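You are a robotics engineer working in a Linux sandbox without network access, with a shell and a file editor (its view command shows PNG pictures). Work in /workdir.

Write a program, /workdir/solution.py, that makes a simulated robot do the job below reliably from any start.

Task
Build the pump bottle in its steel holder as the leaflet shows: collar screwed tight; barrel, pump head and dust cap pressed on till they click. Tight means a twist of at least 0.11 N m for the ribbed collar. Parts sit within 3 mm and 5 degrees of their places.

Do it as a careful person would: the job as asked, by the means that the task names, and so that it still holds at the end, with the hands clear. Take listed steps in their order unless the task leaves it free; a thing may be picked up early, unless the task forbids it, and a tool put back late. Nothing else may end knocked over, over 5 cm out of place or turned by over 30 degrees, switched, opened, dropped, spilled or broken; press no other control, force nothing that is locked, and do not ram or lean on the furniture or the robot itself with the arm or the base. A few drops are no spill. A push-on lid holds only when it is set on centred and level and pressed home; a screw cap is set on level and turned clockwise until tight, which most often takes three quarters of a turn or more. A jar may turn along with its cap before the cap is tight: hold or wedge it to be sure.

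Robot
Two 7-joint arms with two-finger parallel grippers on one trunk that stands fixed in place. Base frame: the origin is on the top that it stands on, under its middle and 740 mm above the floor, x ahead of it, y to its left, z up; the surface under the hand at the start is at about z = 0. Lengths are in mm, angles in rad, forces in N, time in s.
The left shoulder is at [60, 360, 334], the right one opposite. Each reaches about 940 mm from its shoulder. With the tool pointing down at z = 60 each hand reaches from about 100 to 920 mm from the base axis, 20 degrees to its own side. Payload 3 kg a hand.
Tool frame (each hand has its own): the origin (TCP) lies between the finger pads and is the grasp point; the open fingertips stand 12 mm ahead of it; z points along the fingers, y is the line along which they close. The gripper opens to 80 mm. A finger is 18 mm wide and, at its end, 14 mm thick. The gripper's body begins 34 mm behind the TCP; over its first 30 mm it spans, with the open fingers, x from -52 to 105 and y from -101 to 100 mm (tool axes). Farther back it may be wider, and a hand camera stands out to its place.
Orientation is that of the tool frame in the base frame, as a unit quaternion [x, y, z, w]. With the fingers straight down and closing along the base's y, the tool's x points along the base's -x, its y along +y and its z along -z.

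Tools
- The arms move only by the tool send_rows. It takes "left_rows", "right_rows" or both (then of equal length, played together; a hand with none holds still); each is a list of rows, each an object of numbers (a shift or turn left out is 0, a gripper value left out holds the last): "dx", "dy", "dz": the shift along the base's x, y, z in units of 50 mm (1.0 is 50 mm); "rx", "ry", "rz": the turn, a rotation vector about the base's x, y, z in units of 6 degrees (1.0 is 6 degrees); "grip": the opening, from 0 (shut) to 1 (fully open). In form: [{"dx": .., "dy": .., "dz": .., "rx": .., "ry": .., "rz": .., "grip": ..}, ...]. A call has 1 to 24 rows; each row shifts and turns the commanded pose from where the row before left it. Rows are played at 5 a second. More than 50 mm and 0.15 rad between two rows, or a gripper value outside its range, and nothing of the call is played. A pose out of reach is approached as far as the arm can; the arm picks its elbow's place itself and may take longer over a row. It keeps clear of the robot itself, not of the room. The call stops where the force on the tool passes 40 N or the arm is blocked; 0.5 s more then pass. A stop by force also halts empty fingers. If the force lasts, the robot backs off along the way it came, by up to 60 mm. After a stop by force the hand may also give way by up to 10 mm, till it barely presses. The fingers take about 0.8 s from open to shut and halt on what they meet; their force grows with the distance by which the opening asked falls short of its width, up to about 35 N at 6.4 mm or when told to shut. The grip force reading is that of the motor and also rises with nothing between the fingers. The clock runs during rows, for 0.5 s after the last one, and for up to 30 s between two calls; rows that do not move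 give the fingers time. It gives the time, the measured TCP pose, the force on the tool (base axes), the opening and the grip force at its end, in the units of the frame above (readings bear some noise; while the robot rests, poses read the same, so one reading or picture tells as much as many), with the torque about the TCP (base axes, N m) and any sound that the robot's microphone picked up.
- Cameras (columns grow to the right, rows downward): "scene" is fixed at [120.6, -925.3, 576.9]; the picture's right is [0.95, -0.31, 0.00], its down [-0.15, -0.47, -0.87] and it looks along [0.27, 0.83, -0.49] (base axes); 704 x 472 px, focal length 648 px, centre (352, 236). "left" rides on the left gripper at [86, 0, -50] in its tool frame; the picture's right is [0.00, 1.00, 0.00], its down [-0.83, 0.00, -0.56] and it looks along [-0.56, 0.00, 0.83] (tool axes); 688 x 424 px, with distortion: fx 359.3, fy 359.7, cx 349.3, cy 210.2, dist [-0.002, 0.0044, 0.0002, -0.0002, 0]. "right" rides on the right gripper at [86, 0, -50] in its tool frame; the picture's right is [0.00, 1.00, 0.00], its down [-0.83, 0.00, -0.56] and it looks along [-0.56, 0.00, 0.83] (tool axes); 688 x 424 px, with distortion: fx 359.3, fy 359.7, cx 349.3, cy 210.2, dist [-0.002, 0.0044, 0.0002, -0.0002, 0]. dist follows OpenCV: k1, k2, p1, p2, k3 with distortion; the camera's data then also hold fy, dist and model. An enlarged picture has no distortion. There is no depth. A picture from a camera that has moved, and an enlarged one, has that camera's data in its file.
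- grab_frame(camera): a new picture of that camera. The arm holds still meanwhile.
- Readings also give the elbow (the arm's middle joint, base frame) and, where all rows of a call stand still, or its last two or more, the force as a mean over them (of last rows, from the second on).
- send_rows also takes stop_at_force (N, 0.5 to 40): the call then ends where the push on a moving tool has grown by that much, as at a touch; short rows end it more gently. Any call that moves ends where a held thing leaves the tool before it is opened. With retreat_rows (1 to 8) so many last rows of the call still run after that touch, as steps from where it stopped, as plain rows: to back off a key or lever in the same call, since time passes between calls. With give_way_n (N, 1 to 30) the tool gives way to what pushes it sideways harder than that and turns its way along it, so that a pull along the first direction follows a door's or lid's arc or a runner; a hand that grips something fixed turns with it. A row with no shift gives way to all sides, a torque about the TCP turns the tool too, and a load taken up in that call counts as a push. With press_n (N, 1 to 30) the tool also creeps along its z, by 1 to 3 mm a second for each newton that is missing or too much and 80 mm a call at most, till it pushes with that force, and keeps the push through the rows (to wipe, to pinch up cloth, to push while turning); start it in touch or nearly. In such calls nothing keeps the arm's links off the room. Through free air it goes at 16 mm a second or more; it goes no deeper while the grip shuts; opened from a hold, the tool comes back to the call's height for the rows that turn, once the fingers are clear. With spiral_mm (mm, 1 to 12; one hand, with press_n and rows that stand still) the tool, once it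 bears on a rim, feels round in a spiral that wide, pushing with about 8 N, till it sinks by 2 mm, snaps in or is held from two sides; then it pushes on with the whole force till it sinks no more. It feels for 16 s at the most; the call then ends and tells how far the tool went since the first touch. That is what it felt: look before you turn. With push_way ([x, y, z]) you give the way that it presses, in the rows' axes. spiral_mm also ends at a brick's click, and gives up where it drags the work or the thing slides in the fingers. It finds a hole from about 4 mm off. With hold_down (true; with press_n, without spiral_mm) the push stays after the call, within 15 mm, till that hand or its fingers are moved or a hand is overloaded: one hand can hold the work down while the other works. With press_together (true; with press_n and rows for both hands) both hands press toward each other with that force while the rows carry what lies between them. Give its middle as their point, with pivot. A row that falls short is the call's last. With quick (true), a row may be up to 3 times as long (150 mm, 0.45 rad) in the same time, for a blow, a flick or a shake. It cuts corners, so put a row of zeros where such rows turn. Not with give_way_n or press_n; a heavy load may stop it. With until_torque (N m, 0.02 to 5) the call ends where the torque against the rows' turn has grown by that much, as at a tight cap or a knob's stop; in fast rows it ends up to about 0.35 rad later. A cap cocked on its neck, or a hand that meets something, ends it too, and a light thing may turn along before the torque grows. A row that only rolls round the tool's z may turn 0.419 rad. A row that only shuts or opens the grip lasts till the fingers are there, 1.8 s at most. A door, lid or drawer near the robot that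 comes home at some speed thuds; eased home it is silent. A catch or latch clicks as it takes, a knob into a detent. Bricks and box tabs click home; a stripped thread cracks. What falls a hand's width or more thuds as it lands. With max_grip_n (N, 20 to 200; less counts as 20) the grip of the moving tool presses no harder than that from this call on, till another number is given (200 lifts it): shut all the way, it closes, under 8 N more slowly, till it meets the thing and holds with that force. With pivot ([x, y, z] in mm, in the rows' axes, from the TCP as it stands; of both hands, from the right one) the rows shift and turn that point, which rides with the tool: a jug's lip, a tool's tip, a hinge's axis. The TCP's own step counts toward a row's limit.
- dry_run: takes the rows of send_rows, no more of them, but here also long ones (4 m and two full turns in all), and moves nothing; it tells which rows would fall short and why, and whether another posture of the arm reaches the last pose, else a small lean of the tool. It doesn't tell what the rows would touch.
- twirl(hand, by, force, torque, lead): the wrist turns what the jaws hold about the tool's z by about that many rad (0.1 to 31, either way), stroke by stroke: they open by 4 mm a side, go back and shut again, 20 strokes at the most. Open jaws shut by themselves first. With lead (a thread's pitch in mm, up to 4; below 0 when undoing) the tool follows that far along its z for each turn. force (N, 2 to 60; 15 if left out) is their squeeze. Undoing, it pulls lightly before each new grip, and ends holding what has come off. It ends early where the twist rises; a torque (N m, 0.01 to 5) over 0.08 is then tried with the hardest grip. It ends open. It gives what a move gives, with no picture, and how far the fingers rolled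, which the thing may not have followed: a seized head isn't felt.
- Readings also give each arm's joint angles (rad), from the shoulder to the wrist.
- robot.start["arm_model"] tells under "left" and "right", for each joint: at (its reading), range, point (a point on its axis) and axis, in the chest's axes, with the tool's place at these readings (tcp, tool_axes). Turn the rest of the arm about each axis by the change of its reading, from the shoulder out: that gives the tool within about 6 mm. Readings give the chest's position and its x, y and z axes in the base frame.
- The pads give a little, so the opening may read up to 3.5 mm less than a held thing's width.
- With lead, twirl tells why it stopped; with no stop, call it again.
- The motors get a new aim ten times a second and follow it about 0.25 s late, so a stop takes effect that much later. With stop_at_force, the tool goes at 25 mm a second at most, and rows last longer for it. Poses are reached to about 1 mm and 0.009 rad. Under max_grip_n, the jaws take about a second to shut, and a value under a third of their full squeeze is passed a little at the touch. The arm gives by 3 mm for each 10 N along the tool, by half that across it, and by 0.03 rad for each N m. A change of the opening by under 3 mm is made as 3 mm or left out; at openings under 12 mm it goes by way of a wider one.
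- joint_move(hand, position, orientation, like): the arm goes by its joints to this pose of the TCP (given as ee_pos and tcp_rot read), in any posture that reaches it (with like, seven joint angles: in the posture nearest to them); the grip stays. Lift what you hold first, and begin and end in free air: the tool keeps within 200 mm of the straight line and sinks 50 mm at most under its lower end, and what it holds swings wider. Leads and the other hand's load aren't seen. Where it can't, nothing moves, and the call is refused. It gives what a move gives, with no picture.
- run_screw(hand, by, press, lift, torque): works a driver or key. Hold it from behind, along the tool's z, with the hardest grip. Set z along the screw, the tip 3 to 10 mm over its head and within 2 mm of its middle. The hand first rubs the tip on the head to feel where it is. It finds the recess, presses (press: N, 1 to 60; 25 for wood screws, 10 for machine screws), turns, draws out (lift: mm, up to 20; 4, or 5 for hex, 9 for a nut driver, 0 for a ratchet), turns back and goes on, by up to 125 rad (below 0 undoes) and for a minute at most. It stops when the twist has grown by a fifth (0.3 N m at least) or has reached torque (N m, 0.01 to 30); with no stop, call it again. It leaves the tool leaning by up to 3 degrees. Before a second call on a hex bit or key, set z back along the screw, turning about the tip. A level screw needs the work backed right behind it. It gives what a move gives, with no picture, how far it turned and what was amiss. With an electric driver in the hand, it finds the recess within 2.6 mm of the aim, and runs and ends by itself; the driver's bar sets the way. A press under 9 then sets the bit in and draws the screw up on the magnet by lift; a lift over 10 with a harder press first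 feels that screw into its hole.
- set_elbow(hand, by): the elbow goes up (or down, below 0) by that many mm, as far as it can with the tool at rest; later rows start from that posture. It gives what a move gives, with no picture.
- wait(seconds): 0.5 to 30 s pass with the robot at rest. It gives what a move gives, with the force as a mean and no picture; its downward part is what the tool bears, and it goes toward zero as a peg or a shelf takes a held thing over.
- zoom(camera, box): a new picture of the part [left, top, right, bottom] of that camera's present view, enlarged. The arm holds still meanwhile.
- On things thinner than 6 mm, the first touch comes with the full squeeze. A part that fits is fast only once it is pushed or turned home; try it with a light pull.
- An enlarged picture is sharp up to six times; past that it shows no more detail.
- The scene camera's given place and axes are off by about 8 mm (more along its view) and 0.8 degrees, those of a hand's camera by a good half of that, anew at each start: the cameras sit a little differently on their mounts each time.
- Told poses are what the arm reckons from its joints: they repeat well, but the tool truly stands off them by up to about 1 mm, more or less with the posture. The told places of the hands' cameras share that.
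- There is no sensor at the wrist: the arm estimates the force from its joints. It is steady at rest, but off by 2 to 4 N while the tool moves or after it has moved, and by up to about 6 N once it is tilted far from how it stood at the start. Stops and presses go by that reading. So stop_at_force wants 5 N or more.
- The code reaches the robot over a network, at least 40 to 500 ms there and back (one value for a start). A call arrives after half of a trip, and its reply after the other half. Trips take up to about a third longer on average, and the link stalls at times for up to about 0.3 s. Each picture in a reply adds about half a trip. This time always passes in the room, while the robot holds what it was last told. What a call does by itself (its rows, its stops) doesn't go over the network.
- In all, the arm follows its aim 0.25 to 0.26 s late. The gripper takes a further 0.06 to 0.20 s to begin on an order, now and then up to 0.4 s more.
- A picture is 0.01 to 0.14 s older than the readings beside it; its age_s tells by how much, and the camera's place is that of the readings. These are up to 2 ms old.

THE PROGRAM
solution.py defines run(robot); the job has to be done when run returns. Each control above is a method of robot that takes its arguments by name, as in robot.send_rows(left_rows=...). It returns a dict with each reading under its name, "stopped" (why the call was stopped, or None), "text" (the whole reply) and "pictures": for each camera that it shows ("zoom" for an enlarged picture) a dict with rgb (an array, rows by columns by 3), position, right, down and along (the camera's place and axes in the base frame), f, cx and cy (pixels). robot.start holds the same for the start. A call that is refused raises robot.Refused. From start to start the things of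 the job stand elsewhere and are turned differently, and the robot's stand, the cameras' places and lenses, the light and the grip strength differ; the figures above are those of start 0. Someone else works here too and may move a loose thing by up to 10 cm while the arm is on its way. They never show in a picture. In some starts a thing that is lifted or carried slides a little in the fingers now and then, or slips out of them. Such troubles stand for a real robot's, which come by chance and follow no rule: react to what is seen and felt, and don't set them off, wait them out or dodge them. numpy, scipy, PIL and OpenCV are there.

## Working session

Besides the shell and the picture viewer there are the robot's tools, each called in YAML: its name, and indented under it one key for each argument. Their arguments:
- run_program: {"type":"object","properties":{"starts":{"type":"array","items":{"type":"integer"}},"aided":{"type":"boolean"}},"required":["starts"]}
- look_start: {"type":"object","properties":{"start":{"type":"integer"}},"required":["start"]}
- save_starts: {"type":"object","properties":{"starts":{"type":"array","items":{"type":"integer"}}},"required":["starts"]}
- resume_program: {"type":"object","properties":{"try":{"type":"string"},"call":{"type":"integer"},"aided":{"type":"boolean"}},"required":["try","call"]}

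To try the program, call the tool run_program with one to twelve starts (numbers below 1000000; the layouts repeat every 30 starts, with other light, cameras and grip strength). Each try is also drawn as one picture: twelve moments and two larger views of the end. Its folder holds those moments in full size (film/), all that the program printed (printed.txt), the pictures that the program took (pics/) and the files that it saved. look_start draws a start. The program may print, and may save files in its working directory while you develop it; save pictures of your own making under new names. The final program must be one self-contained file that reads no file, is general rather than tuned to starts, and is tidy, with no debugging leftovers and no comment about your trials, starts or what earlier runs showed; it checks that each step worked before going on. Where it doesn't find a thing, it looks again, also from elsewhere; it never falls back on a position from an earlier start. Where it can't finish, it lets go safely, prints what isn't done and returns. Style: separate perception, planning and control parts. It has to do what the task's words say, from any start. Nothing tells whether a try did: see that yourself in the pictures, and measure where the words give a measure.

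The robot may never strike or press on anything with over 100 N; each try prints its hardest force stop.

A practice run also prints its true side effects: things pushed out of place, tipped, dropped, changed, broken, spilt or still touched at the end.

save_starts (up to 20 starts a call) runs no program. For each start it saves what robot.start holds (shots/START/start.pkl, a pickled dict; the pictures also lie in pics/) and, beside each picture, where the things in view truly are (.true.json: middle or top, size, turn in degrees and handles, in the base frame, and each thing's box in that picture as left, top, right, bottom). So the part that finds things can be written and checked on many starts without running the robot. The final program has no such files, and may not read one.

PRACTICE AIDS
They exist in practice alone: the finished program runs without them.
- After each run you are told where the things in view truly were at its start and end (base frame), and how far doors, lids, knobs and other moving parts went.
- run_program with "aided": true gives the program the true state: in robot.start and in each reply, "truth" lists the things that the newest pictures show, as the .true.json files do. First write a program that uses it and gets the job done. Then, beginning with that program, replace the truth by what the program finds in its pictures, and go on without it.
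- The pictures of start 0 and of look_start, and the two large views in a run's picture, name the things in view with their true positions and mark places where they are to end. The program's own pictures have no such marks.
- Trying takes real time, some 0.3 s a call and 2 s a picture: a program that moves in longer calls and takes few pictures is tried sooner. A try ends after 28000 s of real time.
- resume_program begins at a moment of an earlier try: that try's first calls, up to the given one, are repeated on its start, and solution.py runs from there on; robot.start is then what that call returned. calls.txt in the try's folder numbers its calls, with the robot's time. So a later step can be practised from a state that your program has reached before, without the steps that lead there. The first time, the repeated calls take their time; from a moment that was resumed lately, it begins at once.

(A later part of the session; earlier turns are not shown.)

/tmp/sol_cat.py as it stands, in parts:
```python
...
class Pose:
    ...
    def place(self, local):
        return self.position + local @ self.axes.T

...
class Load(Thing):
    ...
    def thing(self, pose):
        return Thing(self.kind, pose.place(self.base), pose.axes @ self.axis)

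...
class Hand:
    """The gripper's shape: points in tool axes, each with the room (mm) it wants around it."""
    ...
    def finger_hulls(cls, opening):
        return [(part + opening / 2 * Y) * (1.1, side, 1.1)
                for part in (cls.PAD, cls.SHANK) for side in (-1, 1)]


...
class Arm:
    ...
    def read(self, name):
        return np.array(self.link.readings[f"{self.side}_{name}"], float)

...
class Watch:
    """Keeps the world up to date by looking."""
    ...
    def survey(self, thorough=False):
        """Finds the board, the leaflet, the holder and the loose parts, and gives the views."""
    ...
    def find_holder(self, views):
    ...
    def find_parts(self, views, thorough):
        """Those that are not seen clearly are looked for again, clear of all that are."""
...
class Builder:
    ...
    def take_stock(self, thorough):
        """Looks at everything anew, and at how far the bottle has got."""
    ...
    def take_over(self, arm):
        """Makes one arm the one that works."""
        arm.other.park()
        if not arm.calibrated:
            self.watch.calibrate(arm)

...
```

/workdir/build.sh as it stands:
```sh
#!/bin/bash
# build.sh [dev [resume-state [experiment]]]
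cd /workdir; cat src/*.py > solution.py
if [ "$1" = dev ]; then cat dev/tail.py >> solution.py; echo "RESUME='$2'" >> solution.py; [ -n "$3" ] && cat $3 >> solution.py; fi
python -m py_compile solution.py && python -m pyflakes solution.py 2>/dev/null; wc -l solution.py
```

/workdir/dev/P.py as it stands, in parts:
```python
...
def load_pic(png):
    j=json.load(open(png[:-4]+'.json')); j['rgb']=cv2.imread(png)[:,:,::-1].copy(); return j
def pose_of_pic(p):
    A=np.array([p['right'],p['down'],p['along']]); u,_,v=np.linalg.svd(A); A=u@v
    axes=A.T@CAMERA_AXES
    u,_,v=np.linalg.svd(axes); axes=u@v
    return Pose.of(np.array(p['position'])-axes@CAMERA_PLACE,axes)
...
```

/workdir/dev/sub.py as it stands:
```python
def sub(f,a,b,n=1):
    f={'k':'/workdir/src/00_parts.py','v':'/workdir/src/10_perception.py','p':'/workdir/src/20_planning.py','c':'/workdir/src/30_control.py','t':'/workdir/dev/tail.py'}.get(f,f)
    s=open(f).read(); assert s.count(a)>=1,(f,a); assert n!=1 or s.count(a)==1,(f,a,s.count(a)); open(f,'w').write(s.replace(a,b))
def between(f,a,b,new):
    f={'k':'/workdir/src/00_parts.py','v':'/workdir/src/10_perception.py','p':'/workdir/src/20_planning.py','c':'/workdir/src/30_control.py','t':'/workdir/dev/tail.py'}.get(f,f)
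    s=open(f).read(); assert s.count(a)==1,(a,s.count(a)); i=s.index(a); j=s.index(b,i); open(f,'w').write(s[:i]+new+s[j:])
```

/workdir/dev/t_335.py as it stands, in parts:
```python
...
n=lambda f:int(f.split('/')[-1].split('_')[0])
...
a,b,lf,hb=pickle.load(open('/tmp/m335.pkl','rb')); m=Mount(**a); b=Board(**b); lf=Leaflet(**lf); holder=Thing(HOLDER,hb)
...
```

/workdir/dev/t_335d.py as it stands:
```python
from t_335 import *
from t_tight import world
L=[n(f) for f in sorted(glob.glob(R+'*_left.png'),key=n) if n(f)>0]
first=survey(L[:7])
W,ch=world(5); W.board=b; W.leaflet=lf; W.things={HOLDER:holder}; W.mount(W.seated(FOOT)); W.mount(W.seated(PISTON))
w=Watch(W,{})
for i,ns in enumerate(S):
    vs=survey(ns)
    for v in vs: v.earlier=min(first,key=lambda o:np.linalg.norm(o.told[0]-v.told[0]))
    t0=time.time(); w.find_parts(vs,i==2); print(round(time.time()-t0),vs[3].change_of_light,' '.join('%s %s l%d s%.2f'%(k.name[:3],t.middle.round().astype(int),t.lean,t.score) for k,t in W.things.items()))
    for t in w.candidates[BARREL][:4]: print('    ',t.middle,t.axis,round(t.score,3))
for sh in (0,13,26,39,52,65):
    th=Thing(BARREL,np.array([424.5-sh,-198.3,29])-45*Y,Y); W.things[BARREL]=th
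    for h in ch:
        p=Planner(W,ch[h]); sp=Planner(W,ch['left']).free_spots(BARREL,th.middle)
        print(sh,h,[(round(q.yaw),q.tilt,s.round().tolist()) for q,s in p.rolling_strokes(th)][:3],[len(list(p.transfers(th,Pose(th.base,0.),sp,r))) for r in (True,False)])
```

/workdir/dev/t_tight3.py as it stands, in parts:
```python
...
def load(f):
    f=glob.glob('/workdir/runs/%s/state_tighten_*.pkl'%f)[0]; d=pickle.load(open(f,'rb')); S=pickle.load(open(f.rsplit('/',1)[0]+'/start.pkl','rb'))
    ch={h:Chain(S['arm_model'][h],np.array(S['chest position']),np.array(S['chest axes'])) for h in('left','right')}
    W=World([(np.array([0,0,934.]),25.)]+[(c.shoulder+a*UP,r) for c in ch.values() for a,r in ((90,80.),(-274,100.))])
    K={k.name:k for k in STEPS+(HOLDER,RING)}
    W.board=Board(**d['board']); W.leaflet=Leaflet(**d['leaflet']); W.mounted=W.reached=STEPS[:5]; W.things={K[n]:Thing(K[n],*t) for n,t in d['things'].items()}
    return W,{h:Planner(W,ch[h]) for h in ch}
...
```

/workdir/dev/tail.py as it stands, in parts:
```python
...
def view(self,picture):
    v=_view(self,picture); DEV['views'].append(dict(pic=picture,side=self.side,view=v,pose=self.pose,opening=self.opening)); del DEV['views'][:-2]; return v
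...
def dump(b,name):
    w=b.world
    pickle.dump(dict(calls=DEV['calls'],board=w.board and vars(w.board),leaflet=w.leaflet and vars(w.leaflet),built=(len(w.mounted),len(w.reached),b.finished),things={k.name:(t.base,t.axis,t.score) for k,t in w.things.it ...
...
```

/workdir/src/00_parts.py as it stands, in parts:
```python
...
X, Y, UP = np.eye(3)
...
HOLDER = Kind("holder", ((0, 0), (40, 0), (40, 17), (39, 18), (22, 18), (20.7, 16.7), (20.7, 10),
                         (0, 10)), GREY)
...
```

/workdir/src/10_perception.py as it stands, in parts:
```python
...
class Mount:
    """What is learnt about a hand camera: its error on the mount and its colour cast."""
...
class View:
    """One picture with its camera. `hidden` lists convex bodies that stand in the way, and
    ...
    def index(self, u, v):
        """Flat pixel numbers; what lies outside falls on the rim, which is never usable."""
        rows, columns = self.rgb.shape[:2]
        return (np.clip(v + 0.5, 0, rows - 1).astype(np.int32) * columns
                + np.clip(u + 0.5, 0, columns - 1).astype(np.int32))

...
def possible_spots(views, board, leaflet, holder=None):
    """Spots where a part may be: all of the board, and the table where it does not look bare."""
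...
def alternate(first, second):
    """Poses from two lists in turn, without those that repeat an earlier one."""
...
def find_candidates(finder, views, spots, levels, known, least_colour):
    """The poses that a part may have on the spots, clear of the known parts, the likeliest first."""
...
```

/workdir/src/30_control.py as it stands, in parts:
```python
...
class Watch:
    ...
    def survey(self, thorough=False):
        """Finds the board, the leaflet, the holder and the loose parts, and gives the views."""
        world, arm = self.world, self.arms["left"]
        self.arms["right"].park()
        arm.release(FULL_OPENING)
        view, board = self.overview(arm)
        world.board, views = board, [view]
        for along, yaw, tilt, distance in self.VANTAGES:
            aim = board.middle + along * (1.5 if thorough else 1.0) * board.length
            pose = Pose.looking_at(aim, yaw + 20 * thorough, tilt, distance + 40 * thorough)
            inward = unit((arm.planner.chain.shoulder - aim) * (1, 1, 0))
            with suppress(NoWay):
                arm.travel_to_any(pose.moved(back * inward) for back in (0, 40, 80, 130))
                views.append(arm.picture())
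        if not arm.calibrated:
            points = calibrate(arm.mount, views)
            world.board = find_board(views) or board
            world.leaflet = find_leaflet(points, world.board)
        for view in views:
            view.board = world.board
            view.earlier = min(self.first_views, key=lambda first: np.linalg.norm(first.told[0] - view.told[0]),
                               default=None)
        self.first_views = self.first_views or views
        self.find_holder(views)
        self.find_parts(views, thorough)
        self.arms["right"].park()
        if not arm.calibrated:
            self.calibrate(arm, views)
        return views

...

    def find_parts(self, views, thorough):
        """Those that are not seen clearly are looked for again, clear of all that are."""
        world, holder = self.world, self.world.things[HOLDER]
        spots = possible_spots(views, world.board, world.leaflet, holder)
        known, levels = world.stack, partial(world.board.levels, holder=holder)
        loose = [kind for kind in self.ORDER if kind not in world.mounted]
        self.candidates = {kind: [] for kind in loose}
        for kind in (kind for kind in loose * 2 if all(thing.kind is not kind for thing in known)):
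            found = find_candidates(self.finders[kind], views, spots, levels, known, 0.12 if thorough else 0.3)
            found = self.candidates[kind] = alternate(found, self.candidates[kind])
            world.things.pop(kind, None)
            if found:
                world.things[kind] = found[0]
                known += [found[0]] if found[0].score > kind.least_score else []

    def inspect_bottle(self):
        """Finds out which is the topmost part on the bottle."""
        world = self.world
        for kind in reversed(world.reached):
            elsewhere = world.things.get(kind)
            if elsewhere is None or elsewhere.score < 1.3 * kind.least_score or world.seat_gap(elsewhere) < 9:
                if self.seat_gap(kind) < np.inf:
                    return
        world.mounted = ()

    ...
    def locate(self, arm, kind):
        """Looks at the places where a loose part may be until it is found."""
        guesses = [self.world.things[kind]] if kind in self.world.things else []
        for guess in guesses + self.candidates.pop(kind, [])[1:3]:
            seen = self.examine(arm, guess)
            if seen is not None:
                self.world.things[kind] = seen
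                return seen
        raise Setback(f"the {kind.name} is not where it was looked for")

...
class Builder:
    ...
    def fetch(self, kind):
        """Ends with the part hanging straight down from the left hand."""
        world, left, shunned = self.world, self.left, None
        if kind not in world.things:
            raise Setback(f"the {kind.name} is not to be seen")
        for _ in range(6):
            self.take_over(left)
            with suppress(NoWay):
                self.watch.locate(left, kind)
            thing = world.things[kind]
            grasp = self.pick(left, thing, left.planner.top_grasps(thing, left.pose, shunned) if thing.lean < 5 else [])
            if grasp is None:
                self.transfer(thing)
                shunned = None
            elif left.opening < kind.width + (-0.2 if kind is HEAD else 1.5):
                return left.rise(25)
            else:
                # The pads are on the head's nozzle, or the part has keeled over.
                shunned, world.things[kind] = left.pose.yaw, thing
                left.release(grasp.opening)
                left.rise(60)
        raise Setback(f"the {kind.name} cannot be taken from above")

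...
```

```bash
cd /workdir && python - <<'EOF'
exec(open('dev/sub.py').read())
sub('c','''            view.earlier = min(self.first_views, key=lambda first: np.linalg.norm(first.told[0] - view.told[0]),
                               default=None)
''','''            view.earlier = next((first for first in self.first_views
                                 if np.linalg.norm(first.told[0] - view.told[0]) < 60), None)
''')
sub('c','alternate(found, self.candidates[kind])','alternate(self.candidates[kind], found)')
sub('c','''        for _ in range(6):
            self.take_over(left)''','''        for _ in range(9):
            self.take_over(left)''')
EOF
mkdir -p runs/x335; cd dev; export OMP_NUM_THREADS=1; python t_335d.py | head -20; python - <<'EOF'
from t_335 import *
import shutil
shutil.copy('../shots/5/start.pkl','../runs/x335/start.pkl')
L=[f for f in sorted(glob.glob(R+'*_left.png'),key=n) if n(f)>0][:7]
pics=[load_pic(f) for f in L]; hid=[[pose_of_pic(p).place(h) for h in Hand.finger_hulls(80)] for p in pics]
pickle.dump(list(zip(pics,hid)),open('../runs/x335/first.pkl','wb'))
pickle.dump(dict(calls=333,board=vars(b),leaflet=vars(lf),built=(2,2,2),things={'holder':(hb,UP,1),'foot':(hb+10*UP,UP,1),'piston':(hb+34*UP,UP,1)},mounts={'left':(vars(m),True),'right':(vars(Mount()),False)}),open('../runs/x335/state.pkl','wb'))
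EOF
cat > x_335.py <<'EOF'
_restore=restore
def restore(b,name):
    _restore(b,name)
    b.watch.first_views=[View(p,b.left.mount,h) for p,h in pickle.load(open('/workdir/runs/x335/first.pkl','rb'))]
    b.take_stock(False)
EOF
sed -n 1,36p tail.py
```

```text
20 [-0.03 -0.02 -0.03] hol [278 -16  18] l0 s0.00 foo [278 -16  34] l0 s0.00 pis [278 -16  50] l0 s0.00 hea [377  11  23] l2 s0.42 rin [ 222 -190   17] l1 s0.18 pum [ 317 -279   32] l2 s0.33 cap [ 379 -269   26] l1 s0.23 col [ 187 -119   22] l1 s0.15 bar [ 424 -198   28] l89 s0.10
     [ 424.38 -198.31   28.35] [-0.04  1.    0.01] 0.102
     [ 425.02 -211.43   28.28] [ 0.02 -1.    0.  ] 0.089
     [ 375.26 -265.43   54.59] [-0.11  0.09  0.99] 0.063
     [ 425.42 -224.69   30.19] [-0.05  0.98 -0.21] 0.069
20 [0.02 0.02 0.02] hol [278 -16  18] l0 s0.00 foo [278 -16  34] l0 s0.00 pis [278 -16  50] l0 s0.00 hea [377  11  23] l2 s0.44 rin [ 222 -191   17] l2 s0.19 pum [ 317 -279   32] l1 s0.33 cap [ 379 -269   26] l2 s0.22 col [ 188 -118   21] l170 s0.14 bar [ 425 -198   28] l89 s0.09
     [ 424.56 -198.48   28.22] [-0.02  1.    0.  ] 0.093
     [ 424.4  -211.58   28.41] [ 0. -1. -0.] 0.09
     [ 375.11 -266.     54.48] [-0.11  0.11  0.99] 0.067
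     [ 433.33 -154.03   24.22] [ 0.29  0.94 -0.16] 0.083
18 [0.06 0.06 0.06] hol [278 -16  18] l0 s0.00 foo [278 -16  34] l0 s0.00 pis [278 -16  50] l0 s0.00 hea [378  11  22] l2 s0.45 rin [ 186 -113   18] l9 s0.15 pum [ 317 -279   32] l1 s0.33 bar [621 198  23] l94 s0.17 cap [ 379 -269   27] l3 s0.26 col [ 188 -119   22] l3 s0.15
     [620.8  197.79  22.56] [ 0.11 -0.99 -0.09] 0.167
     [618.09 197.76  24.63] [-0.11  0.99  0.07] 0.111
     [605.64 181.46  25.96] [-0.02 -0.99 -0.14] 0.111
     [ 424.71 -198.73   28.88] [-0.02  1.   -0.02] 0.103
20 [0.03 0.03 0.03] hol [278 -16  18] l0 s0.00 foo [278 -16  34] l0 s0.00 pis [278 -16  50] l0 s0.00 hea [377  11  23] l2 s0.43 rin [ 222 -191   17] l1 s0.19 pum [ 317 -279   32] l2 s0.34 cap [ 379 -269   27] l2 s0.24 col [ 187 -119   22] l1 s0.15 bar [ 425 -198   29] l89 s0.10
     [ 424.69 -198.2    28.74] [-0.03  1.    0.01] 0.097
     [ 375.48 -264.53   54.82] [-0.1   0.12  0.99] 0.072
     [ 424.67 -211.2    28.5 ] [ 0. -1. -0.] 0.088
     [ 424.95 -226.89   32.39] [-0.09  0.99 -0.06] 0.067


# ---- DEV
import pickle, sys, time, traceback
np.set_printoptions(precision=2, suppress=True, linewidth=220)
NAMES={HOLDER:'steel bottle holder',FOOT:'bottle foot',PISTON:'piston',BARREL:'frosted barrel',PUMP:'pump',COLLAR:'ribbed collar',HEAD:'pump head',CAP:'dust cap'}
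DEV={'truth':{}, 'n':0, 'views':[], 'calls':0}
_call=Link.call
def call(self,name,**a):
    t0=time.time(); think=t0-DEV.get('t1',t0)
    try: r=_call(self,name,**a)
    except Setback as e:
        print(DEV['calls'],0,0,'REFUSED',a.get('hand'),np.round(a.get('position',0)),np.round(a.get('like',0),2),str(e)[:260],file=open('log.txt','a')); raise
    DEV['calls']+=1; DEV['t1']=time.time(); DEV['think']=DEV.get('think',0)+think
    if r.get('truth'):
        DEV['truth'].update({t['name']:t for t in r['truth']})
        y=[(DEV['truth'][k]['yaw'] if k in DEV['truth'] else 0) for k in ('steel bottle holder','frosted barrel','ribbed collar')]+list(DEV['truth'].get('steel bottle holder',{}).get('centre',[0,0]))[:2]
        if y!=DEV.get('y'): DEV['y']=y; print('   yaws',DEV['calls'],y)
    extra=[k+':'+str(v) for k,v in r.items() if not k.startswith(('left_','right_','chest','clock','stopped','text','pictures','truth','arm_model','every row','stops so far','left joints allow','right joints allow','taken')) and 'times; it has' not in k]
    extra=[e[:170] for e in extra]
    with open('log.txt','a') as f:
        s=a.get('hand') or a.get('camera') or ('left' if 'left_rows' in a else 'right'); R=self.readings
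        if s not in('left','right'): s='left'
        P=Pose.of(R[s+'_ee_pos'],Rotation.from_quat(R[s+'_tcp_rot']).as_matrix())
        print(DEV['calls'],R['clock'],'%.0f/%.0f'%(think,DEV['t1']-t0),name,s,len(a.get(s+'_rows',[])),{k:v for k,v in a.items() if not k.endswith('rows') and k in('press_n','stop_at_force','spiral_mm','max_grip_n')} or '',P.position,'%.1f %.1f %.1f'%(P.yaw,P.tilt,P.roll),R[s+'_force'],R[s+'_opening'],'q'+','.join('%.1f'%q for q in R[s+'_joint angles']) if name in('send_rows','joint_move') else '',(r.get('stopped') or '')[:60],extra or '',file=f)
    if any('lean' in e or 'thud' in e for e in extra): print('   !!',DEV['calls'],extra)
    return r
Link.call=call
_view=Arm.view
def view(self,picture):
    v=_view(self,picture); DEV['views'].append(dict(pic=picture,side=self.side,view=v,pose=self.pose,opening=self.opening)); del DEV['views'][:-2]; return v
Arm.view=view
def note(self,tag,*a):
    if a and isinstance(a[0],Thing):
        old,seen,x=a; t=DEV['truth'].get(NAMES.get(old.kind)); n=2 if tag=='examine' else 1
        print('   #%d'%DEV['n'],DEV['calls'],tag,old.kind.name,seen.base,'d',seen.base-old.base,'l%.1f s%.2f x%.2f'%(seen.lean,seen.score,x),('err %s'%(seen.middle-t['centre']) if t else ''))
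```

save_starts:
  starts: [335]

```text
shots/335: start.pkl, pics/000_scene.true.json, pics/000_right.true.json, pics/000_left.true.json
```

```bash
cd /workdir/dev; export OMP_NUM_THREADS=1; sed -i 's/v.earlier=min(first,key=lambda o:np.linalg.norm(o.told\[0\]-v.told\[0\]))/v.earlier=next((o for o in first if np.linalg.norm(o.told[0]-v.told[0])<60),None)/; s/for i,ns in enumerate(S):/for i,ns in list(enumerate(S))[2:3]:/' t_335d.py; python t_335d.py | head -5; cp ../shots/335/start.pkl ../runs/x335/start.pkl; cd ..; ./build.sh dev /workdir/runs/x335/state.pkl dev/x_335.py
```

```text
2313 solution.pyTraceback (most recent call last):
  File "/workdir/dev/t_335d.py", line 10, in <module>
    t0=time.time(); w.find_parts(vs,i==2); print(round(time.time()-t0),vs[3].change_of_light,' '.join('%s %s l%d s%.2f'%(k.name[:3],t.middle.round().astype(int),t.lean,t.score) for k,t in W.things.items()))
                                                                       ^^^^^^^^^^^^^^^^^^^^^
    val = self.func(instance)
  File "/tmp/sol_cat.py", line 282, in change_of_light
    difference, seen = self.difference(table_grid(12.0))
                       ~~~~~~~~~~~~~~~^^^^^^^^^^^^^^^^^^
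  File "/tmp/sol_cat.py", line 277, in difference
    (now, seen), (then, seen_then) = (view.sample(view.soft, points) for view in (self, self.earlier))
    ^^^^^^^^^^^^^^^^^^^^^^^^^^^^^^
  File "/tmp/sol_cat.py", line 277, in <genexpr>
    (now, seen), (then, seen_then) = (view.sample(view.soft, points) for view in (self, self.earlier))
                                      ^^^^^^^^^^^
AttributeError: 'NoneType' object has no attribute 'sample'
```

resume_program:
  try: "048_start335"
  call: 332

```text
start 335: the program ran to its end; ended at 1132 s after 429 calls; force stops 0; side effects: none; picture: runs/050_start335/film.png
truly, at the start (base frame, mm): steel bottle holder middle [278.0, -15.0, 18.0], turned -180.0 degrees; bottle foot middle [249.0, -168.0, 24.0], turned 82.0 degrees; piston middle [171.0, -23.0, 16.0], turned 6.0 degrees; pump middle [317.0, -278.0, 32.0], turned -85.0 degrees; frosted barrel middle [334.0, -138.0, 29.0], turned -56.0 degrees; ribbed collar middle [187.0, -119.0, 21.0], turned -89.0 degrees; pump head middle [379.0, 12.0, 22.0], turned 74.0 degrees; dust cap middle [379.0, -267.0, 27.0], turned 140.0 degrees; pump bottle leaflet middle [529.0, -70.0, 133.0], turned -90.0 degrees; pump kit board middle [287.0, -70.0, 12.0], turned -90.0 degrees
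truly, at the end (base frame, mm): steel bottle holder middle [279.0, -16.0, 18.0], turned -180.0 degrees; bottle foot middle [280.0, -17.0, 34.0], turned 1.0 degrees; piston middle [280.0, -17.0, 50.0], turned -76.0 degrees; pump middle [280.0, -17.0, 130.0], turned -166.0 degrees; frosted barrel middle [280.0, -17.0, 82.0], turned -30.0 degrees; ribbed collar middle [280.0, -17.0, 127.0], turned 9.0 degrees; pump head middle [281.0, -18.0, 149.0], turned 74.0 degrees; dust cap middle [280.0, -17.0, 151.0], turned 140.0 degrees
   survey [-2.4  -4.03 12.79] [0.14 0.06 0.25] [ 0.01 -0.02] hol [278 -16  18] l0 s1.00 foo [278 -16  34] l0 s1.00 pis [278 -16  50] l0 s1.00 hea [377  11  23] l2 s0.43 rin [ 222 -190   17] l2 s0.19 pum [ 317 -279   32] l2 s0.33 cap [ 379 -269   26] l2 s0.23 col [ 187 -119   22] l1 s0.15 bar [ 424 -198   29] l89 s0.10
   #0 363 examine piston [278.05 -16.44  42.44] d [ 0.02 -0.69 -0.56] l0.0 s0.43 x0.00 
The bottle is built.
end call 762 clock 1131.7 real 904 think 94 rss 336
```

```bash
cd /workdir; cat runs/050_start335/out.txt | cut -c1-260 | head -40; sed -n '/^3[6-9][0-9] \|^4[0-5][0-9] /p' runs/050_start335/log.txt | grep -v dry_run | cut -c1-190 | head -70; cd dev; sed -i 's/vs\[3\].change_of_light,//' t_335d.py; OMP_NUM_THREADS=1 python t_335d.py | head -5
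```

```text
-- barrel call 363 clock 524.7 real 53
   #1 372 examine barrel [ 422.18 -242.55   28.41] d [-3.65  0.63 -0.32] l90.0 s0.18 x0.00 
   #2 389 examine barrel [ 413.35 -242.27   28.85] d [4.17 0.21 0.44] l90.2 s0.18 x0.00 
   #3 406 examine barrel [ 397.17 -242.38   28.9 ] d [-3.18 -0.15  0.05] l90.2 s0.17 x0.00 
   #4 423 examine barrel [ 370.51 -242.39   29.08] d [-13.66  -0.04   0.18] l90.3 s0.18 x0.00 
   #5 449 examine barrel [ 323.51 -178.95    9.  ] d [-0.32 -0.02  0.  ] l0.0 s0.25 x0.00 
   #6 504 examine barrel [278.8  -16.44  36.74] d [ 0.75  0.   -1.76] l0.0 s0.21 x0.00 
The barrel is in place.
-- pump call 504 clock 738.1 real 332
   #7 510 examine pump [ 316.94 -278.76    9.  ] d [-0.22  1.21 -0.3 ] l0.0 s0.42 x0.00 
   #8 539 examine pump [279.27 -16.83 107.03] d [ 0.47 -0.4   0.03] l0.0 s0.36 x0.00 
The pump is in place.
-- collar call 539 clock 781.4 real 377
   #9 545 examine collar [ 187.06 -119.55    9.  ] d [-0.26 -0.47 -1.37] l0.0 s0.34 x0.00 
   #10 614 examine collar [279.43 -16.61 114.87] d [ 0.16  0.22 -1.63] l0.0 s0.37 x0.00 
   #11 658 examine collar [278.79 -16.89 115.67] d [-0.64 -0.28 -0.83] l0.0 s0.40 x0.00 
The collar is in place.
-- head call 658 clock 990.6 real 737
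   #12 664 examine head [377.29  11.03   9.  ] d [-0.26  0.3  -0.95] l0.0 s0.50 x0.00 
   #13 708 examine head [280.03 -18.21 136.77] d [ 1.24 -1.32 -1.57] l0.0 s0.48 x0.00 
The head is in place.
-- cap call 708 clock 1057.8 real 824
   #14 714 examine cap [ 379.19 -268.04    9.  ] d [0.11 1.77 0.56] l0.0 s0.32 x0.00 
   #15 756 examine cap [279.87 -17.76 133.47] d [-0.16  0.45  0.14] l0.0 s0.32 x0.00 
The cap is in place.
The bottle is built.
end call 762 clock 1131.7 real 904 think 94 rss 336
360 521.9 0/0 zoom left 0  [313.8 -16.  138.8] -180.0 -15.1 0.1 [1.5, 0.0, -0.6] 79.9   
362 524.7 0/1 send_rows left 9  [296.7 -47.1 139.6] 120.3 -15.0 -0.0 [0.8, 0.9, -1.5] 79.9 q1.0,0.2,0.0,2.3,-0.0,0.9,-3.1  
363 524.7 0/1 zoom left 0  [296.7 -47.1 139.6] 120.3 -15.0 -0.0 [0.8, 0.9, -1.5] 79.9   
365 529.4 0/1 send_rows left 8  [ 401.1 -160.4  112.2] 120.1 35.1 -0.1 [-0.5, -1.1, -0.7] 79.9 q0.9,0.5,0.1,2.3,-0.0,-0.3,-3.2  
366 529.4 0/1 zoom left 0  [ 401.1 -160.4  112.2] 120.1 35.1 -0.1 [-0.5, -1.1, -0.7] 79.9   
368 530.8 0/0 send_rows left 1  [ 400.8 -159.7  132.6] 120.1 35.1 -0.1 [0.9, -0.7, -2.1] 79.9 q0.9,0.5,0.1,2.3,-0.0,-0.2,-3.2  
369 536.2 0/3 send_rows left 24  [ 394.5 -176.5  131.5] -60.7 -7.9 -0.3 [-0.1, 0.1, 0.0] 79.9 q2.0,0.9,-1.1,1.9,1.1,0.9,-0.7  
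370 537.8 0/1 send_rows left 4  [ 393.  -180.1  132.1] -29.6 -15.5 -0.2 [0.7, -0.7, -0.4] 79.9 q2.1,0.9,-1.1,2.0,1.1,0.7,-0.1  
371 538.6 0/0 send_rows left 1  [ 392.7 -179.7  117.3] -30.3 -14.8 -0.0 [0.2, -0.5, -0.1] 79.9 q2.0,0.9,-1.0,2.0,1.1,0.7,-0.1  
372 538.6 0/1 zoom left 0  [ 392.7 -179.7  117.3] -30.3 -14.8 -0.0 [0.2, -0.5, -0.1] 79.9   
373 549.7 9/5 send_rows left 1  [ 392.5 -179.7  117.4] -30.3 -14.8 -0.0 [0.2, -0.4, 0.1] 0.0 q2.0,0.9,-1.0,2.0,1.1,0.7,-0.1  
375 551.5 0/1 send_rows left 5  [ 423.1 -204.3  104.8] 0.1 -9.9 0.3 [-0.3, 0.9, -1.4] 0.0 q1.9,1.0,-1.0,1.7,0.9,0.9,0.5  
376 552.5 0/1 send_rows left 2  [ 423.4 -202.7   84.5] -0.1 -10.0 0.2 [0.3, -0.3, -1.0] 0.0 q1.9,1.0,-1.0,1.7,0.9,0.8,0.5  
377 553.6 0/1 send_rows left 2  [ 421.9 -204.    79.5] 0.0 -9.9 0.2 [0.8, -0.2, 0.2] 0.0 q1.9,1.0,-1.0,1.7,0.9,0.8,0.5  
378 554.6 0/1 send_rows left 2  [ 423.4 -203.5   75.6] 0.0 -9.9 0.2 [0.2, -1.3, 0.4] 0.0 q1.8,1.0,-0.9,1.7,0.9,0.8,0.5  
379 557.3 0/3 send_rows left 10 {'stop_at_force': 7.0} [ 423.1 -204.3   61.3] -0.1 -9.9 0.2 [-0.6, -0.4, 0.0] 0.0 q1.8,1.1,-0.9,1.7,0.9,0.8,0.5 stopped in row 10 (left hand): the force on th
380 558.6 0/3 send_rows left 3 {'stop_at_force': 7.0} [ 423.7 -203.9   61.5] 0.0 -9.9 0.2 [0.1, -0.6, -0.3] 0.0 q1.8,1.1,-0.9,1.7,0.9,0.8,0.5 stopped in row 3 (left hand): the force on the t
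381 561.0 0/5 send_rows left 9 {'press_n': 7} [ 398.7 -203.9   59.1] 0.0 -10.1 0.1 [0.9, -0.9, 7.5] 0.0 q1.9,1.0,-0.9,1.8,0.9,0.7,0.6  
382 562.5 0/3 send_rows left 4 {'press_n': 2} [ 397.8 -203.2   59.1] -0.1 -10.0 0.2 [0.2, -1.6, 2.2] 0.0 q1.9,1.0,-0.9,1.8,0.9,0.7,0.6  
383 563.7 0/2 send_rows left 3  [ 397.6 -203.1  107.7] -0.1 -9.9 0.2 [-0.1, -0.5, -1.7] 0.0 q1.9,0.9,-1.0,1.8,0.8,0.8,0.6  
385 565.1 0/1 send_rows left 3  [ 396.7 -198.   124.1] -0.2 -0.1 -0.1 [0.3, -0.4, -1.3] 0.0 q1.8,0.9,-0.9,1.8,0.8,1.0,0.5  
386 565.1 0/1 zoom left 0  [ 396.7 -198.   124.1] -0.2 -0.1 -0.1 [0.3, -0.4, -1.3] 0.0   
388 568.0 0/1 send_rows left 9  [ 391.3 -166.5  117.2] -60.2 -15.0 0.2 [2.4, -0.2, -0.4] 0.0 q1.7,0.6,-0.7,2.1,0.9,0.4,-0.6  
389 568.0 0/1 zoom left 0  [ 391.3 -166.5  117.2] -60.2 -15.0 0.2 [2.4, -0.2, -0.4] 0.0   
390 578.8 10/5 send_rows left 1  [ 391.4 -166.5  117.2] -60.0 -14.9 0.2 [1.6, -0.3, -0.6] 0.0 q1.7,0.6,-0.7,2.1,0.9,0.5,-0.6  
392 581.4 0/1 send_rows left 9  [ 419.7 -203.3  104.9] -0.1 0.1 -0.3 [0.7, 0.0, -1.3] 0.0 q1.7,0.9,-0.9,1.7,0.9,1.0,0.5  
393 582.4 0/1 send_rows left 2  [ 420.  -202.9   85.2] -0.1 0.1 -0.3 [0.6, 0.2, 0.4] 0.0 q1.7,0.9,-0.9,1.7,0.9,0.9,0.5  
394 583.5 0/1 send_rows left 2  [ 418.9 -203.4   81.1] -0.1 0.1 -0.3 [0.9, 0.9, 1.4] 0.0 q1.7,1.0,-0.9,1.7,0.9,0.9,0.5  
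395 584.5 0/1 send_rows left 2  [ 419.6 -202.6   76.2] -0.1 0.1 -0.3 [1.0, 0.7, -0.2] 0.0 q1.7,1.0,-0.8,1.7,0.9,0.9,0.5  
396 587.4 0/3 send_rows left 10 {'stop_at_force': 7.0} [ 420.1 -202.7   60.5] -0.1 0.1 -0.3 [-1.2, 0.1, -0.3] 0.0 q1.7,1.0,-0.8,1.7,0.9,0.9,0.5 stopped in row 10 (left hand): the force on th
397 588.7 0/2 send_rows left 2 {'stop_at_force': 7.0} [ 420.  -203.    60.4] -0.1 0.1 -0.3 [-0.5, 0.1, -0.1] 0.0 q1.7,1.0,-0.8,1.7,0.9,0.9,0.5 stopped in row 2 (left hand): the force on the 
398 591.2 0/5 send_rows left 9 {'press_n': 7} [ 394.2 -203.2   61.2] -0.0 -0.1 -0.5 [1.2, 1.0, 7.5] 0.0 q1.8,1.0,-0.8,1.7,0.9,0.9,0.5  
399 592.6 0/3 send_rows left 4 {'press_n': 2} [ 394.2 -203.2   61.3] -0.0 0.0 -0.5 [1.6, 0.7, 2.0] 0.0 q1.8,1.0,-0.8,1.7,0.9,0.9,0.5  
400 593.9 0/2 send_rows left 3  [ 393.5 -202.6  109.6] -0.1 0.1 -0.3 [1.0, -0.2, -1.6] 0.0 q1.8,0.9,-0.9,1.8,0.8,0.9,0.6  
402 595.1 0/1 send_rows left 2  [ 388.3 -197.6  123.2] -0.1 -0.0 -0.3 [0.9, 0.4, -2.3] 0.0 q1.8,0.8,-0.9,1.8,0.8,0.9,0.5  
403 595.1 0/1 zoom left 0  [ 388.3 -197.6  123.2] -0.1 -0.0 -0.3 [0.9, 0.4, -2.3] 0.0   
405 597.9 0/1 send_rows left 9  [ 382.7 -165.3  117.9] -60.3 -15.1 0.5 [0.1, -1.3, -0.2] 0.0 q1.7,0.6,-0.7,2.1,0.8,0.4,-0.6  
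406 597.9 0/1 zoom left 0  [ 382.7 -165.3  117.9] -60.3 -15.1 0.5 [0.1, -1.3, -0.2] 0.0   
407 609.0 10/5 send_rows left 1  [ 382.2 -165.7  118. ] -60.1 -15.0 0.5 [0.6, -0.8, -0.7] 0.0 q1.7,0.6,-0.7,2.1,0.8,0.4,-0.6  
409 611.6 0/1 send_rows left 9  [ 403.2 -202.6  105.1] 0.0 0.1 -0.1 [0.4, 0.0, -0.5] 0.0 q1.8,0.9,-0.9,1.7,0.8,0.9,0.5  
410 612.6 0/1 send_rows left 2  [ 403.7 -203.4   84.9] -0.2 0.1 -0.1 [0.6, -1.4, 1.3] 0.0 q1.7,0.9,-0.8,1.7,0.9,0.9,0.5  
411 613.6 0/1 send_rows left 2  [ 403.5 -203.7   80.8] -0.2 0.1 -0.1 [0.1, 0.1, 0.2] 0.0 q1.8,0.9,-0.9,1.7,0.9,0.9,0.5  
412 614.7 0/1 send_rows left 2  [ 403.3 -203.8   77. ] -0.2 0.1 -0.1 [0.6, 0.4, -0.1] 0.0 q1.8,0.9,-0.9,1.7,0.9,0.9,0.5  
413 617.7 0/3 send_rows left 11 {'stop_at_force': 7.0} [ 402.9 -203.9   60.7] -0.2 0.1 -0.1 [1.1, -0.9, -0.1] 0.0 q1.7,1.0,-0.8,1.7,0.9,0.9,0.5 stopped in row 11 (left hand): the force on th
414 619.1 0/3 send_rows left 2 {'stop_at_force': 7.0} [ 402.9 -204.    60.7] -0.2 0.1 -0.1 [1.2, 0.2, -0.1] 0.0 q1.7,1.0,-0.8,1.7,0.9,0.9,0.5 stopped in row 2 (left hand): the force on the t
415 621.6 0/5 send_rows left 9 {'press_n': 7} [ 377.1 -204.1   61.2] -0.2 -0.1 -0.2 [2.0, -0.9, 5.3] 0.0 q1.8,0.9,-0.8,1.8,0.9,0.9,0.5  
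416 623.0 0/3 send_rows left 4 {'press_n': 2} [ 377.1 -204.    61.3] -0.2 -0.0 -0.1 [1.5, -0.1, 1.6] 0.0 q1.8,0.9,-0.8,1.8,0.9,0.9,0.5  
417 624.3 0/2 send_rows left 3  [ 376.  -203.8  110.2] -0.2 0.1 -0.2 [0.4, -0.9, -2.3] 0.0 q1.8,0.8,-0.9,1.8,0.8,0.9,0.6  
419 625.5 0/1 send_rows left 2  [ 372.4 -197.2  122.9] -0.3 -0.0 -0.2 [0.4, -0.2, -0.2] 0.0 q1.9,0.8,-0.9,1.8,0.8,0.9,0.6  
420 625.5 0/1 zoom left 0  [ 372.4 -197.2  122.9] -0.3 -0.0 -0.2 [0.4, -0.2, -0.2] 0.0   
422 629.1 0/2 send_rows left 13  [ 384.1 -185.2  124.3] -90.2 0.0 0.3 [0.0, -1.6, 0.7] 0.0 q1.7,0.7,-0.7,1.9,0.5,0.8,-0.9  
423 629.1 0/1 zoom left 0  [ 384.1 -185.2  124.3] -90.2 0.0 0.3 [0.0, -1.6, 0.7] 0.0   
424 638.4 8/4 send_rows left 1  [ 384.2 -185.2  124.3] -89.8 -0.0 0.3 [0.0, -1.2, 0.6] 54.0 q1.7,0.7,-0.7,1.9,0.5,0.8,-0.9  
426 640.3 0/1 send_rows left 5  [ 368.2 -178.8  103.8] -90.4 -20.1 18.1 [0.9, -0.5, 0.6] 54.0 q1.5,0.6,-0.3,2.2,0.9,0.0,-1.2  
427 641.5 0/1 send_rows left 2  [ 368.1 -178.8   83.9] -89.9 -20.1 18.1 [-0.1, -0.9, -1.1] 54.0 q1.5,0.6,-0.3,2.1,0.9,-0.0,-1.3  
428 641.5 0/1 zoom left 0  [ 368.1 -178.8   83.9] -89.9 -20.1 18.1 [-0.1, -0.9, -1.1] 54.0   
429 642.9 0/1 send_rows left 1  [ 367.1 -178.7   80.1] -89.9 -20.1 18.1 [1.0, -1.2, 0.6] 54.0 q1.5,0.6,-0.3,2.1,0.9,-0.0,-1.3  
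430 643.9 0/1 send_rows left 2  [ 367.2 -179.2   76. ] -89.9 -20.1 18.1 [0.7, -0.9, 1.1] 54.0 q1.4,0.6,-0.3,2.1,0.9,-0.0,-1.3  
431 644.9 0/1 send_rows left 2  [ 368.1 -178.7   72.1] -89.9 -20.1 18.1 [0.8, -0.6, 0.3] 54.0 q1.4,0.6,-0.2,2.1,0.9,-0.0,-1.3  
432 647.4 0/1 send_rows left 9 {'stop_at_force': 8.0} [ 368.3 -179.    38.2] -89.9 -20.1 18.1 [0.1, -0.9, 0.9] 54.0 q1.3,0.7,-0.1,2.1,0.9,-0.1,-1.3  
433 649.1 0/3 send_rows left 1  [ 368.2 -179.1   38.2] -89.9 -20.1 18.1 [-0.2, -1.1, 1.7] 38.9 q1.3,0.7,-0.1,2.1,0.9,-0.1,-1.3  
434 650.2 0/1 send_rows left 2  [ 368.4 -178.9   68.2] -89.9 -20.1 18.1 [1.1, -1.6, -1.5] 38.9 q1.4,0.6,-0.2,2.1,0.9,-0.1,-1.3  
436 651.8 0/1 send_rows left 4  [ 368.3 -178.7  148.6] -89.9 -20.1 18.1 [0.8, -1.2, -2.3] 38.9 q1.7,0.5,-0.6,2.2,0.8,0.1,-1.1  
437 656.7 0/5 send_rows left 18  [ 322.4 -178.9  147.8] 170.5 62.2 0.0 [0.2, -1.5, -2.0] 38.9 q2.1,0.6,-0.9,2.2,-1.4,0.6,-0.7  
438 657.8 0/1 send_rows left 2  [ 323.2 -178.4  125.5] 170.1 62.2 0.0 [0.2, -1.5, -0.3] 38.9 q2.1,0.7,-0.8,2.1,-1.4,0.6,-0.6  
439 660.2 0/2 send_rows left 9 {'stop_at_force': 9.0} [ 323.  -179.2   85.6] 170.1 62.2 0.0 [0.5, -1.6, -0.6] 38.9 q2.1,0.8,-0.8,2.1,-1.4,0.5,-0.5  
440 662.3 0/3 send_rows left 7 {'stop_at_force': 7.0} [ 322.4 -179.3   75.7] 170.0 62.1 -0.0 [0.1, -1.6, 0.5] 38.9 q2.0,0.8,-0.8,2.1,-1.4,0.5,-0.5 stopped in row 7 (left hand): the force on 
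441 663.5 0/2 send_rows left 2 {'stop_at_force': 7.0} [ 322.3 -179.1   75.7] 170.0 62.1 -0.0 [0.5, -1.6, 0.3] 38.9 q2.0,0.8,-0.8,2.1,-1.4,0.5,-0.5 stopped in row 2 (left hand): the force on 
442 664.6 0/2 send_rows left 1  [ 322.3 -179.1   75.6] 170.1 62.1 0.0 [0.5, -1.8, -0.4] 51.8 q2.0,0.8,-0.8,2.1,-1.4,0.5,-0.5  
443 666.0 0/1 send_rows left 4  [ 323.1 -178.7  137.9] 170.0 62.1 -0.0 [-0.6, -1.8, -2.9] 51.8 q2.1,0.6,-0.8,2.2,-1.4,0.6,-0.6  
20 hol [278 -16  18] l0 s0.00 foo [278 -16  34] l0 s0.00 pis [278 -16  50] l0 s0.00 hea [378  11  22] l2 s0.45 rin [ 186 -113   18] l9 s0.15 pum [ 317 -279   32] l1 s0.33 bar [621 198  23] l94 s0.17 cap [ 379 -269   27] l3 s0.26 col [ 188 -119   22] l3 s0.15
     [620.8  197.79  22.56] [ 0.11 -0.99 -0.09] 0.167
     [614.48 181.74  22.64] [-0.03 -0.99 -0.12] 0.113
     [618.09 197.76  24.63] [-0.11  0.99  0.07] 0.111
     [605.64 181.46  25.96] [-0.02 -0.99 -0.14] 0.111
```

View /workdir/runs/050_start335/film.png

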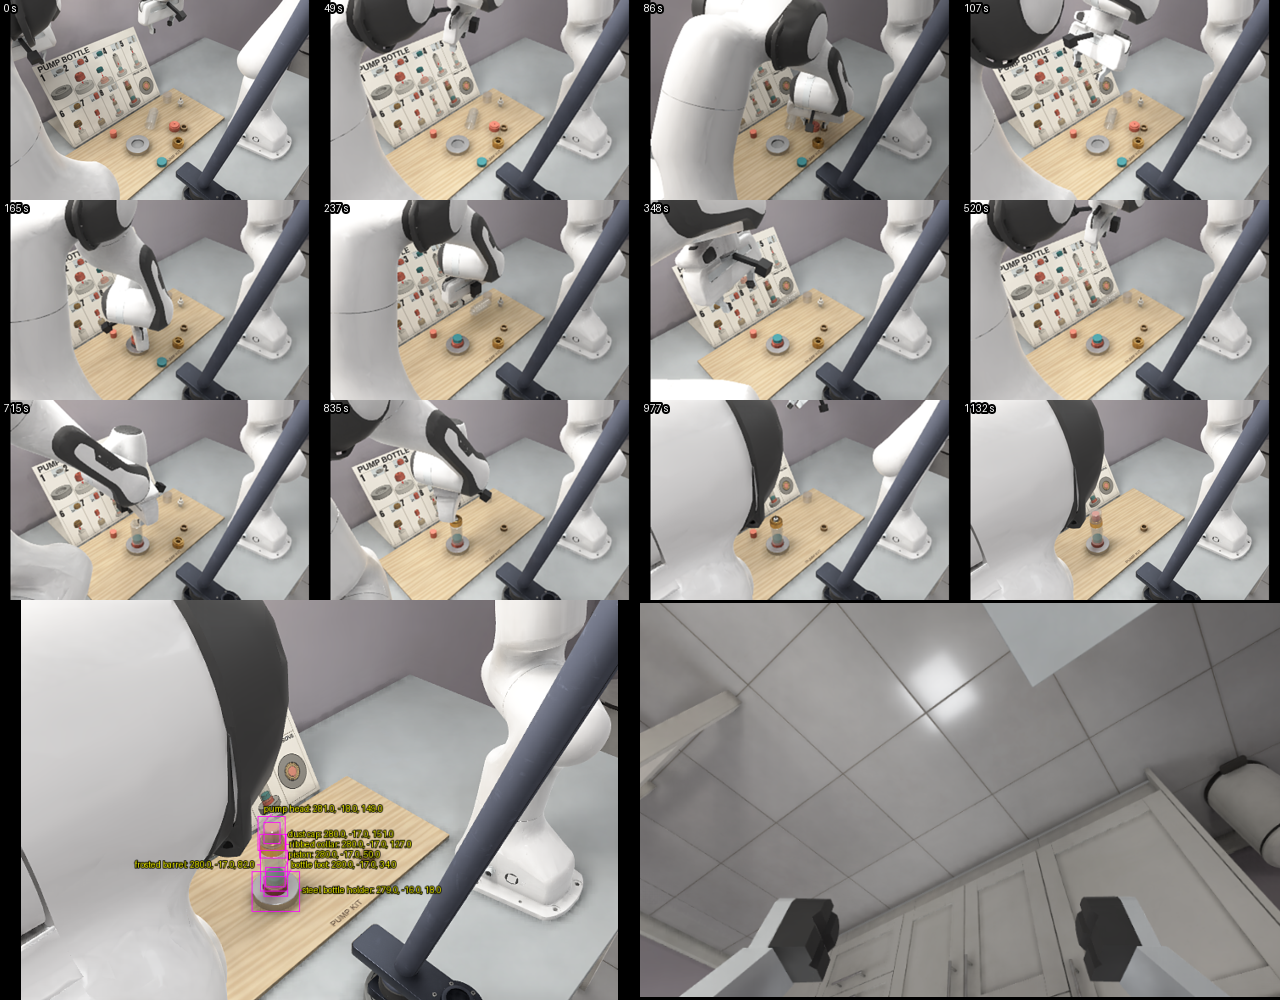

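```bash
cd /workdir && python - <<'EOF'
exec(open('dev/sub.py').read())
sub('c','''            view.earlier = next((first for first in self.first_views
                                 if np.linalg.norm(first.told[0] - view.told[0]) < 60), None)
        self.first_views = self.first_views or views
        self.find_holder(views)
        self.find_parts(views, thorough)
''','''        self.find_holder(views)
        self.find_parts(views, thorough)
        self.first_views = self.first_views or views
''')
between('c','''    def find_parts(self, views, thorough):''','''    def inspect_bottle''','''    def find_parts(self, views, thorough):
        """Parts that are not seen clearly are looked for once more, clear of those that are, and
        above all where the table has changed since the first survey."""
        world, holder = self.world, self.world.things[HOLDER]
        known, levels = world.stack, partial(world.board.levels, holder=holder)
        self.candidates = {kind: [] for kind in self.ORDER if kind not in world.mounted}
        for earlier in ([], self.first_views):
            for view in views:
                view.earlier = next((one for one in earlier if np.linalg.norm(one.told[0] - view.told[0]) < 60), None)
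            spots = possible_spots(views, world.board, world.leaflet, holder)
            for kind in [kind for kind in self.candidates if all(thing.kind is not kind for thing in known)]:
                found = find_candidates(self.finders[kind], views, spots, levels, known, 0.12 if thorough else 0.3)
                found = self.candidates[kind] = alternate(self.candidates[kind], found)
                world.things.pop(kind, None)
                if found:
                    world.things[kind] = found[0]
                    known += [found[0]] if found[0].score > kind.least_score else []

''')
sub('c','self.candidates.pop(kind, [])[1:3]','self.candidates.pop(kind, [])[1:4]')
EOF
cd dev; export OMP_NUM_THREADS=1; python - <<'EOF'
s=open('t_335d.py').read()
s=s.replace("list(enumerate(S))[2:3]","enumerate(S)").replace("w=Watch(W,{})","w=Watch(W,{}); w.first_views=first")
s='\n'.join(l for l in s.split('\n') if 'v.earlier=' not in l); s=s[:s.index('for sh in')]
open('t_335d.py','w').write(s)
EOF
python t_335d.py; cd ..; awk 'length>120' src/*.py; cat dev/x_drop.py
```

```text
18 hol [278 -16  18] l0 s0.00 foo [278 -16  34] l0 s0.00 pis [278 -16  50] l0 s0.00 hea [377  11  23] l2 s0.42 rin [ 222 -190   17] l1 s0.18 pum [ 317 -279   32] l2 s0.33 cap [ 379 -269   26] l1 s0.23 col [ 187 -119   22] l1 s0.15 bar [ 376 -265   55] l8 s0.06
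     [ 375.74 -265.32   54.55] [-0.11  0.1   0.99] 0.062
     [ 424.38 -198.31   28.35] [-0.04  1.    0.01] 0.102
     [ 376.12 -295.84   36.81] [-0.15 -0.97  0.19] 0.064
     [ 425.02 -211.43   28.28] [ 0.02 -1.    0.  ] 0.089
19 hol [278 -16  18] l0 s0.00 foo [278 -16  34] l0 s0.00 pis [278 -16  50] l0 s0.00 hea [377  11  23] l2 s0.44 rin [ 222 -191   17] l2 s0.19 pum [ 317 -279   32] l1 s0.33 cap [ 379 -269   26] l2 s0.22 col [ 188 -118   21] l170 s0.14 bar [ 376 -266   54] l8 s0.07
     [ 375.75 -265.62   54.46] [-0.09  0.12  0.99] 0.066
     [ 424.56 -198.48   28.22] [-0.02  1.    0.  ] 0.093
     [ 380.93 -294.64   29.92] [-0.05 -1.    0.06] 0.062
     [ 424.4  -211.58   28.41] [ 0. -1. -0.] 0.09
21 hol [278 -16  18] l0 s0.00 foo [278 -16  34] l0 s0.00 pis [278 -16  50] l0 s0.00 hea [378  11  22] l2 s0.45 rin [ 186 -113   18] l9 s0.15 pum [ 317 -279   32] l1 s0.33 cap [ 379 -269   27] l3 s0.26 col [ 188 -119   22] l3 s0.15 bar [ 377 -268   54] l4 s0.07
     [ 376.91 -267.99   54.41] [-0.07  0.05  1.  ] 0.067
     [620.8  197.79  22.56] [ 0.11 -0.99 -0.09] 0.167
     [ 375.73 -270.69   30.88] [-1.   -0.01 -0.02] 0.077
     [614.48 181.74  22.64] [-0.03 -0.99 -0.12] 0.113
19 hol [278 -16  18] l0 s0.00 foo [278 -16  34] l0 s0.00 pis [278 -16  50] l0 s0.00 hea [377  11  23] l2 s0.43 rin [ 222 -191   17] l1 s0.19 pum [ 317 -279   32] l2 s0.34 cap [ 379 -269   27] l2 s0.24 col [ 187 -119   22] l1 s0.15 bar [ 376 -265   55] l9 s0.07
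     [ 375.65 -264.72   54.92] [-0.1   0.12  0.99] 0.072
     [ 424.69 -198.2    28.74] [-0.03  1.    0.01] 0.097
     [ 375.96 -265.39   54.78] [ 0.2  -0.2  -0.96] 0.065
     [ 424.67 -211.2    28.5 ] [ 0. -1. -0.] 0.088

class Enough(Exception): pass
def build(self):
    self.take_stock(False)
    n=int(abs(self.link.robot.start['left_ee_pos'][0])*10); rnd=np.random.default_rng(n)
    kinds=[((FOOT,PUMP,CAP),(PISTON,HEAD,COLLAR))[n%2][k] for k in rnd.permutation(3)]
    arm=self.left; w=self.world
    for kind in kinds:
        angle=(90,125)[rnd.integers(2)] if kind is not PUMP else 80
        try:
            self.fetch(kind); self.put_down(arm,arm.planner.free_spots(kind,np.array([380,-50,9.])))
            thing=self.watch.locate(arm,kind); spots=arm.planner.free_spots(kind,thing.middle)
            opts=sorted((g for g,lean in arm.planner.slanted_grasps(thing,arm.pose) if g.pose.tilt<=-30),key=lambda g:g.pose.tilt/3-g.merit+abs(arm.planner.turn(arm.pose,g.pose))/40)
            g=self.pick(arm,thing,opts)
            if g is None: print('-- no grasp',kind.name); continue
            arm.rise(40); done=False
            for spot in spots:
                for turn in sorted(range(-180,180,30),key=abs):
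                    pose=Pose(spot,arm.pose.yaw+turn,g.pose.tilt+angle)
                    skin=np.vstack([Hand.skin(kind.girth+12),with_margin(arm.load.skin(),0)])
                    pose=pose.moved((5-w.headroom(posed(skin,[pose]))[0])*UP)
                    s=posed(skin,[pose]); pose=pose.moved(max(0,13-(s[0,:,2]-s[0,:,3]).min())*UP)
                    if w.room(posed(skin,[pose,pose.moved(40*UP)])).min()>10 and arm.planner.reachable([pose])[0] and arm.travel(pose.moved(50*UP),[pose]):
                        arm.feel(-50*UP,4.0,9.0); arm.release(kind.girth+14); arm.play([STILL]*5); arm.rise(70); done=True; break
                if done: break
            print('-- dropped',kind.name,angle,done,DEV['calls'])
        except Setback as e:
            print('-- drop failed',e); self.let_go()
    dump(self,'state_dropped_%d.pkl'%DEV['calls'])
    recover(self,kinds)
def recover(self,kinds):
    arm=self.left; troubled=True
    for kind in kinds:
        for n in range(3):
            try:
                if troubled: self.take_stock(n==2); print('-- truth',[(k.name,DEV['truth'][NAMES[k]]['centre']) for k in kinds])
                troubled=False; dump(self,'state_%s_%d.pkl'%(kind.name,DEV['calls']))
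                self.fetch(kind); self.watch.check_load(arm); self.put_down(arm,arm.planner.free_spots(kind,arm.pose.position))
                print('-- fetched',kind.name,DEV['calls'],self.watch.locate(arm,kind).lean); break
            except Setback as e: print('Setback',kind.name,e); troubled=True
Builder.build=build
```

```bash
cd /workdir && ./build.sh && cp solution.py final_v2.py && diff final_v1.py final_v2.py | grep -c '^[<>]'
```

```text
2231 solution.py
156
```

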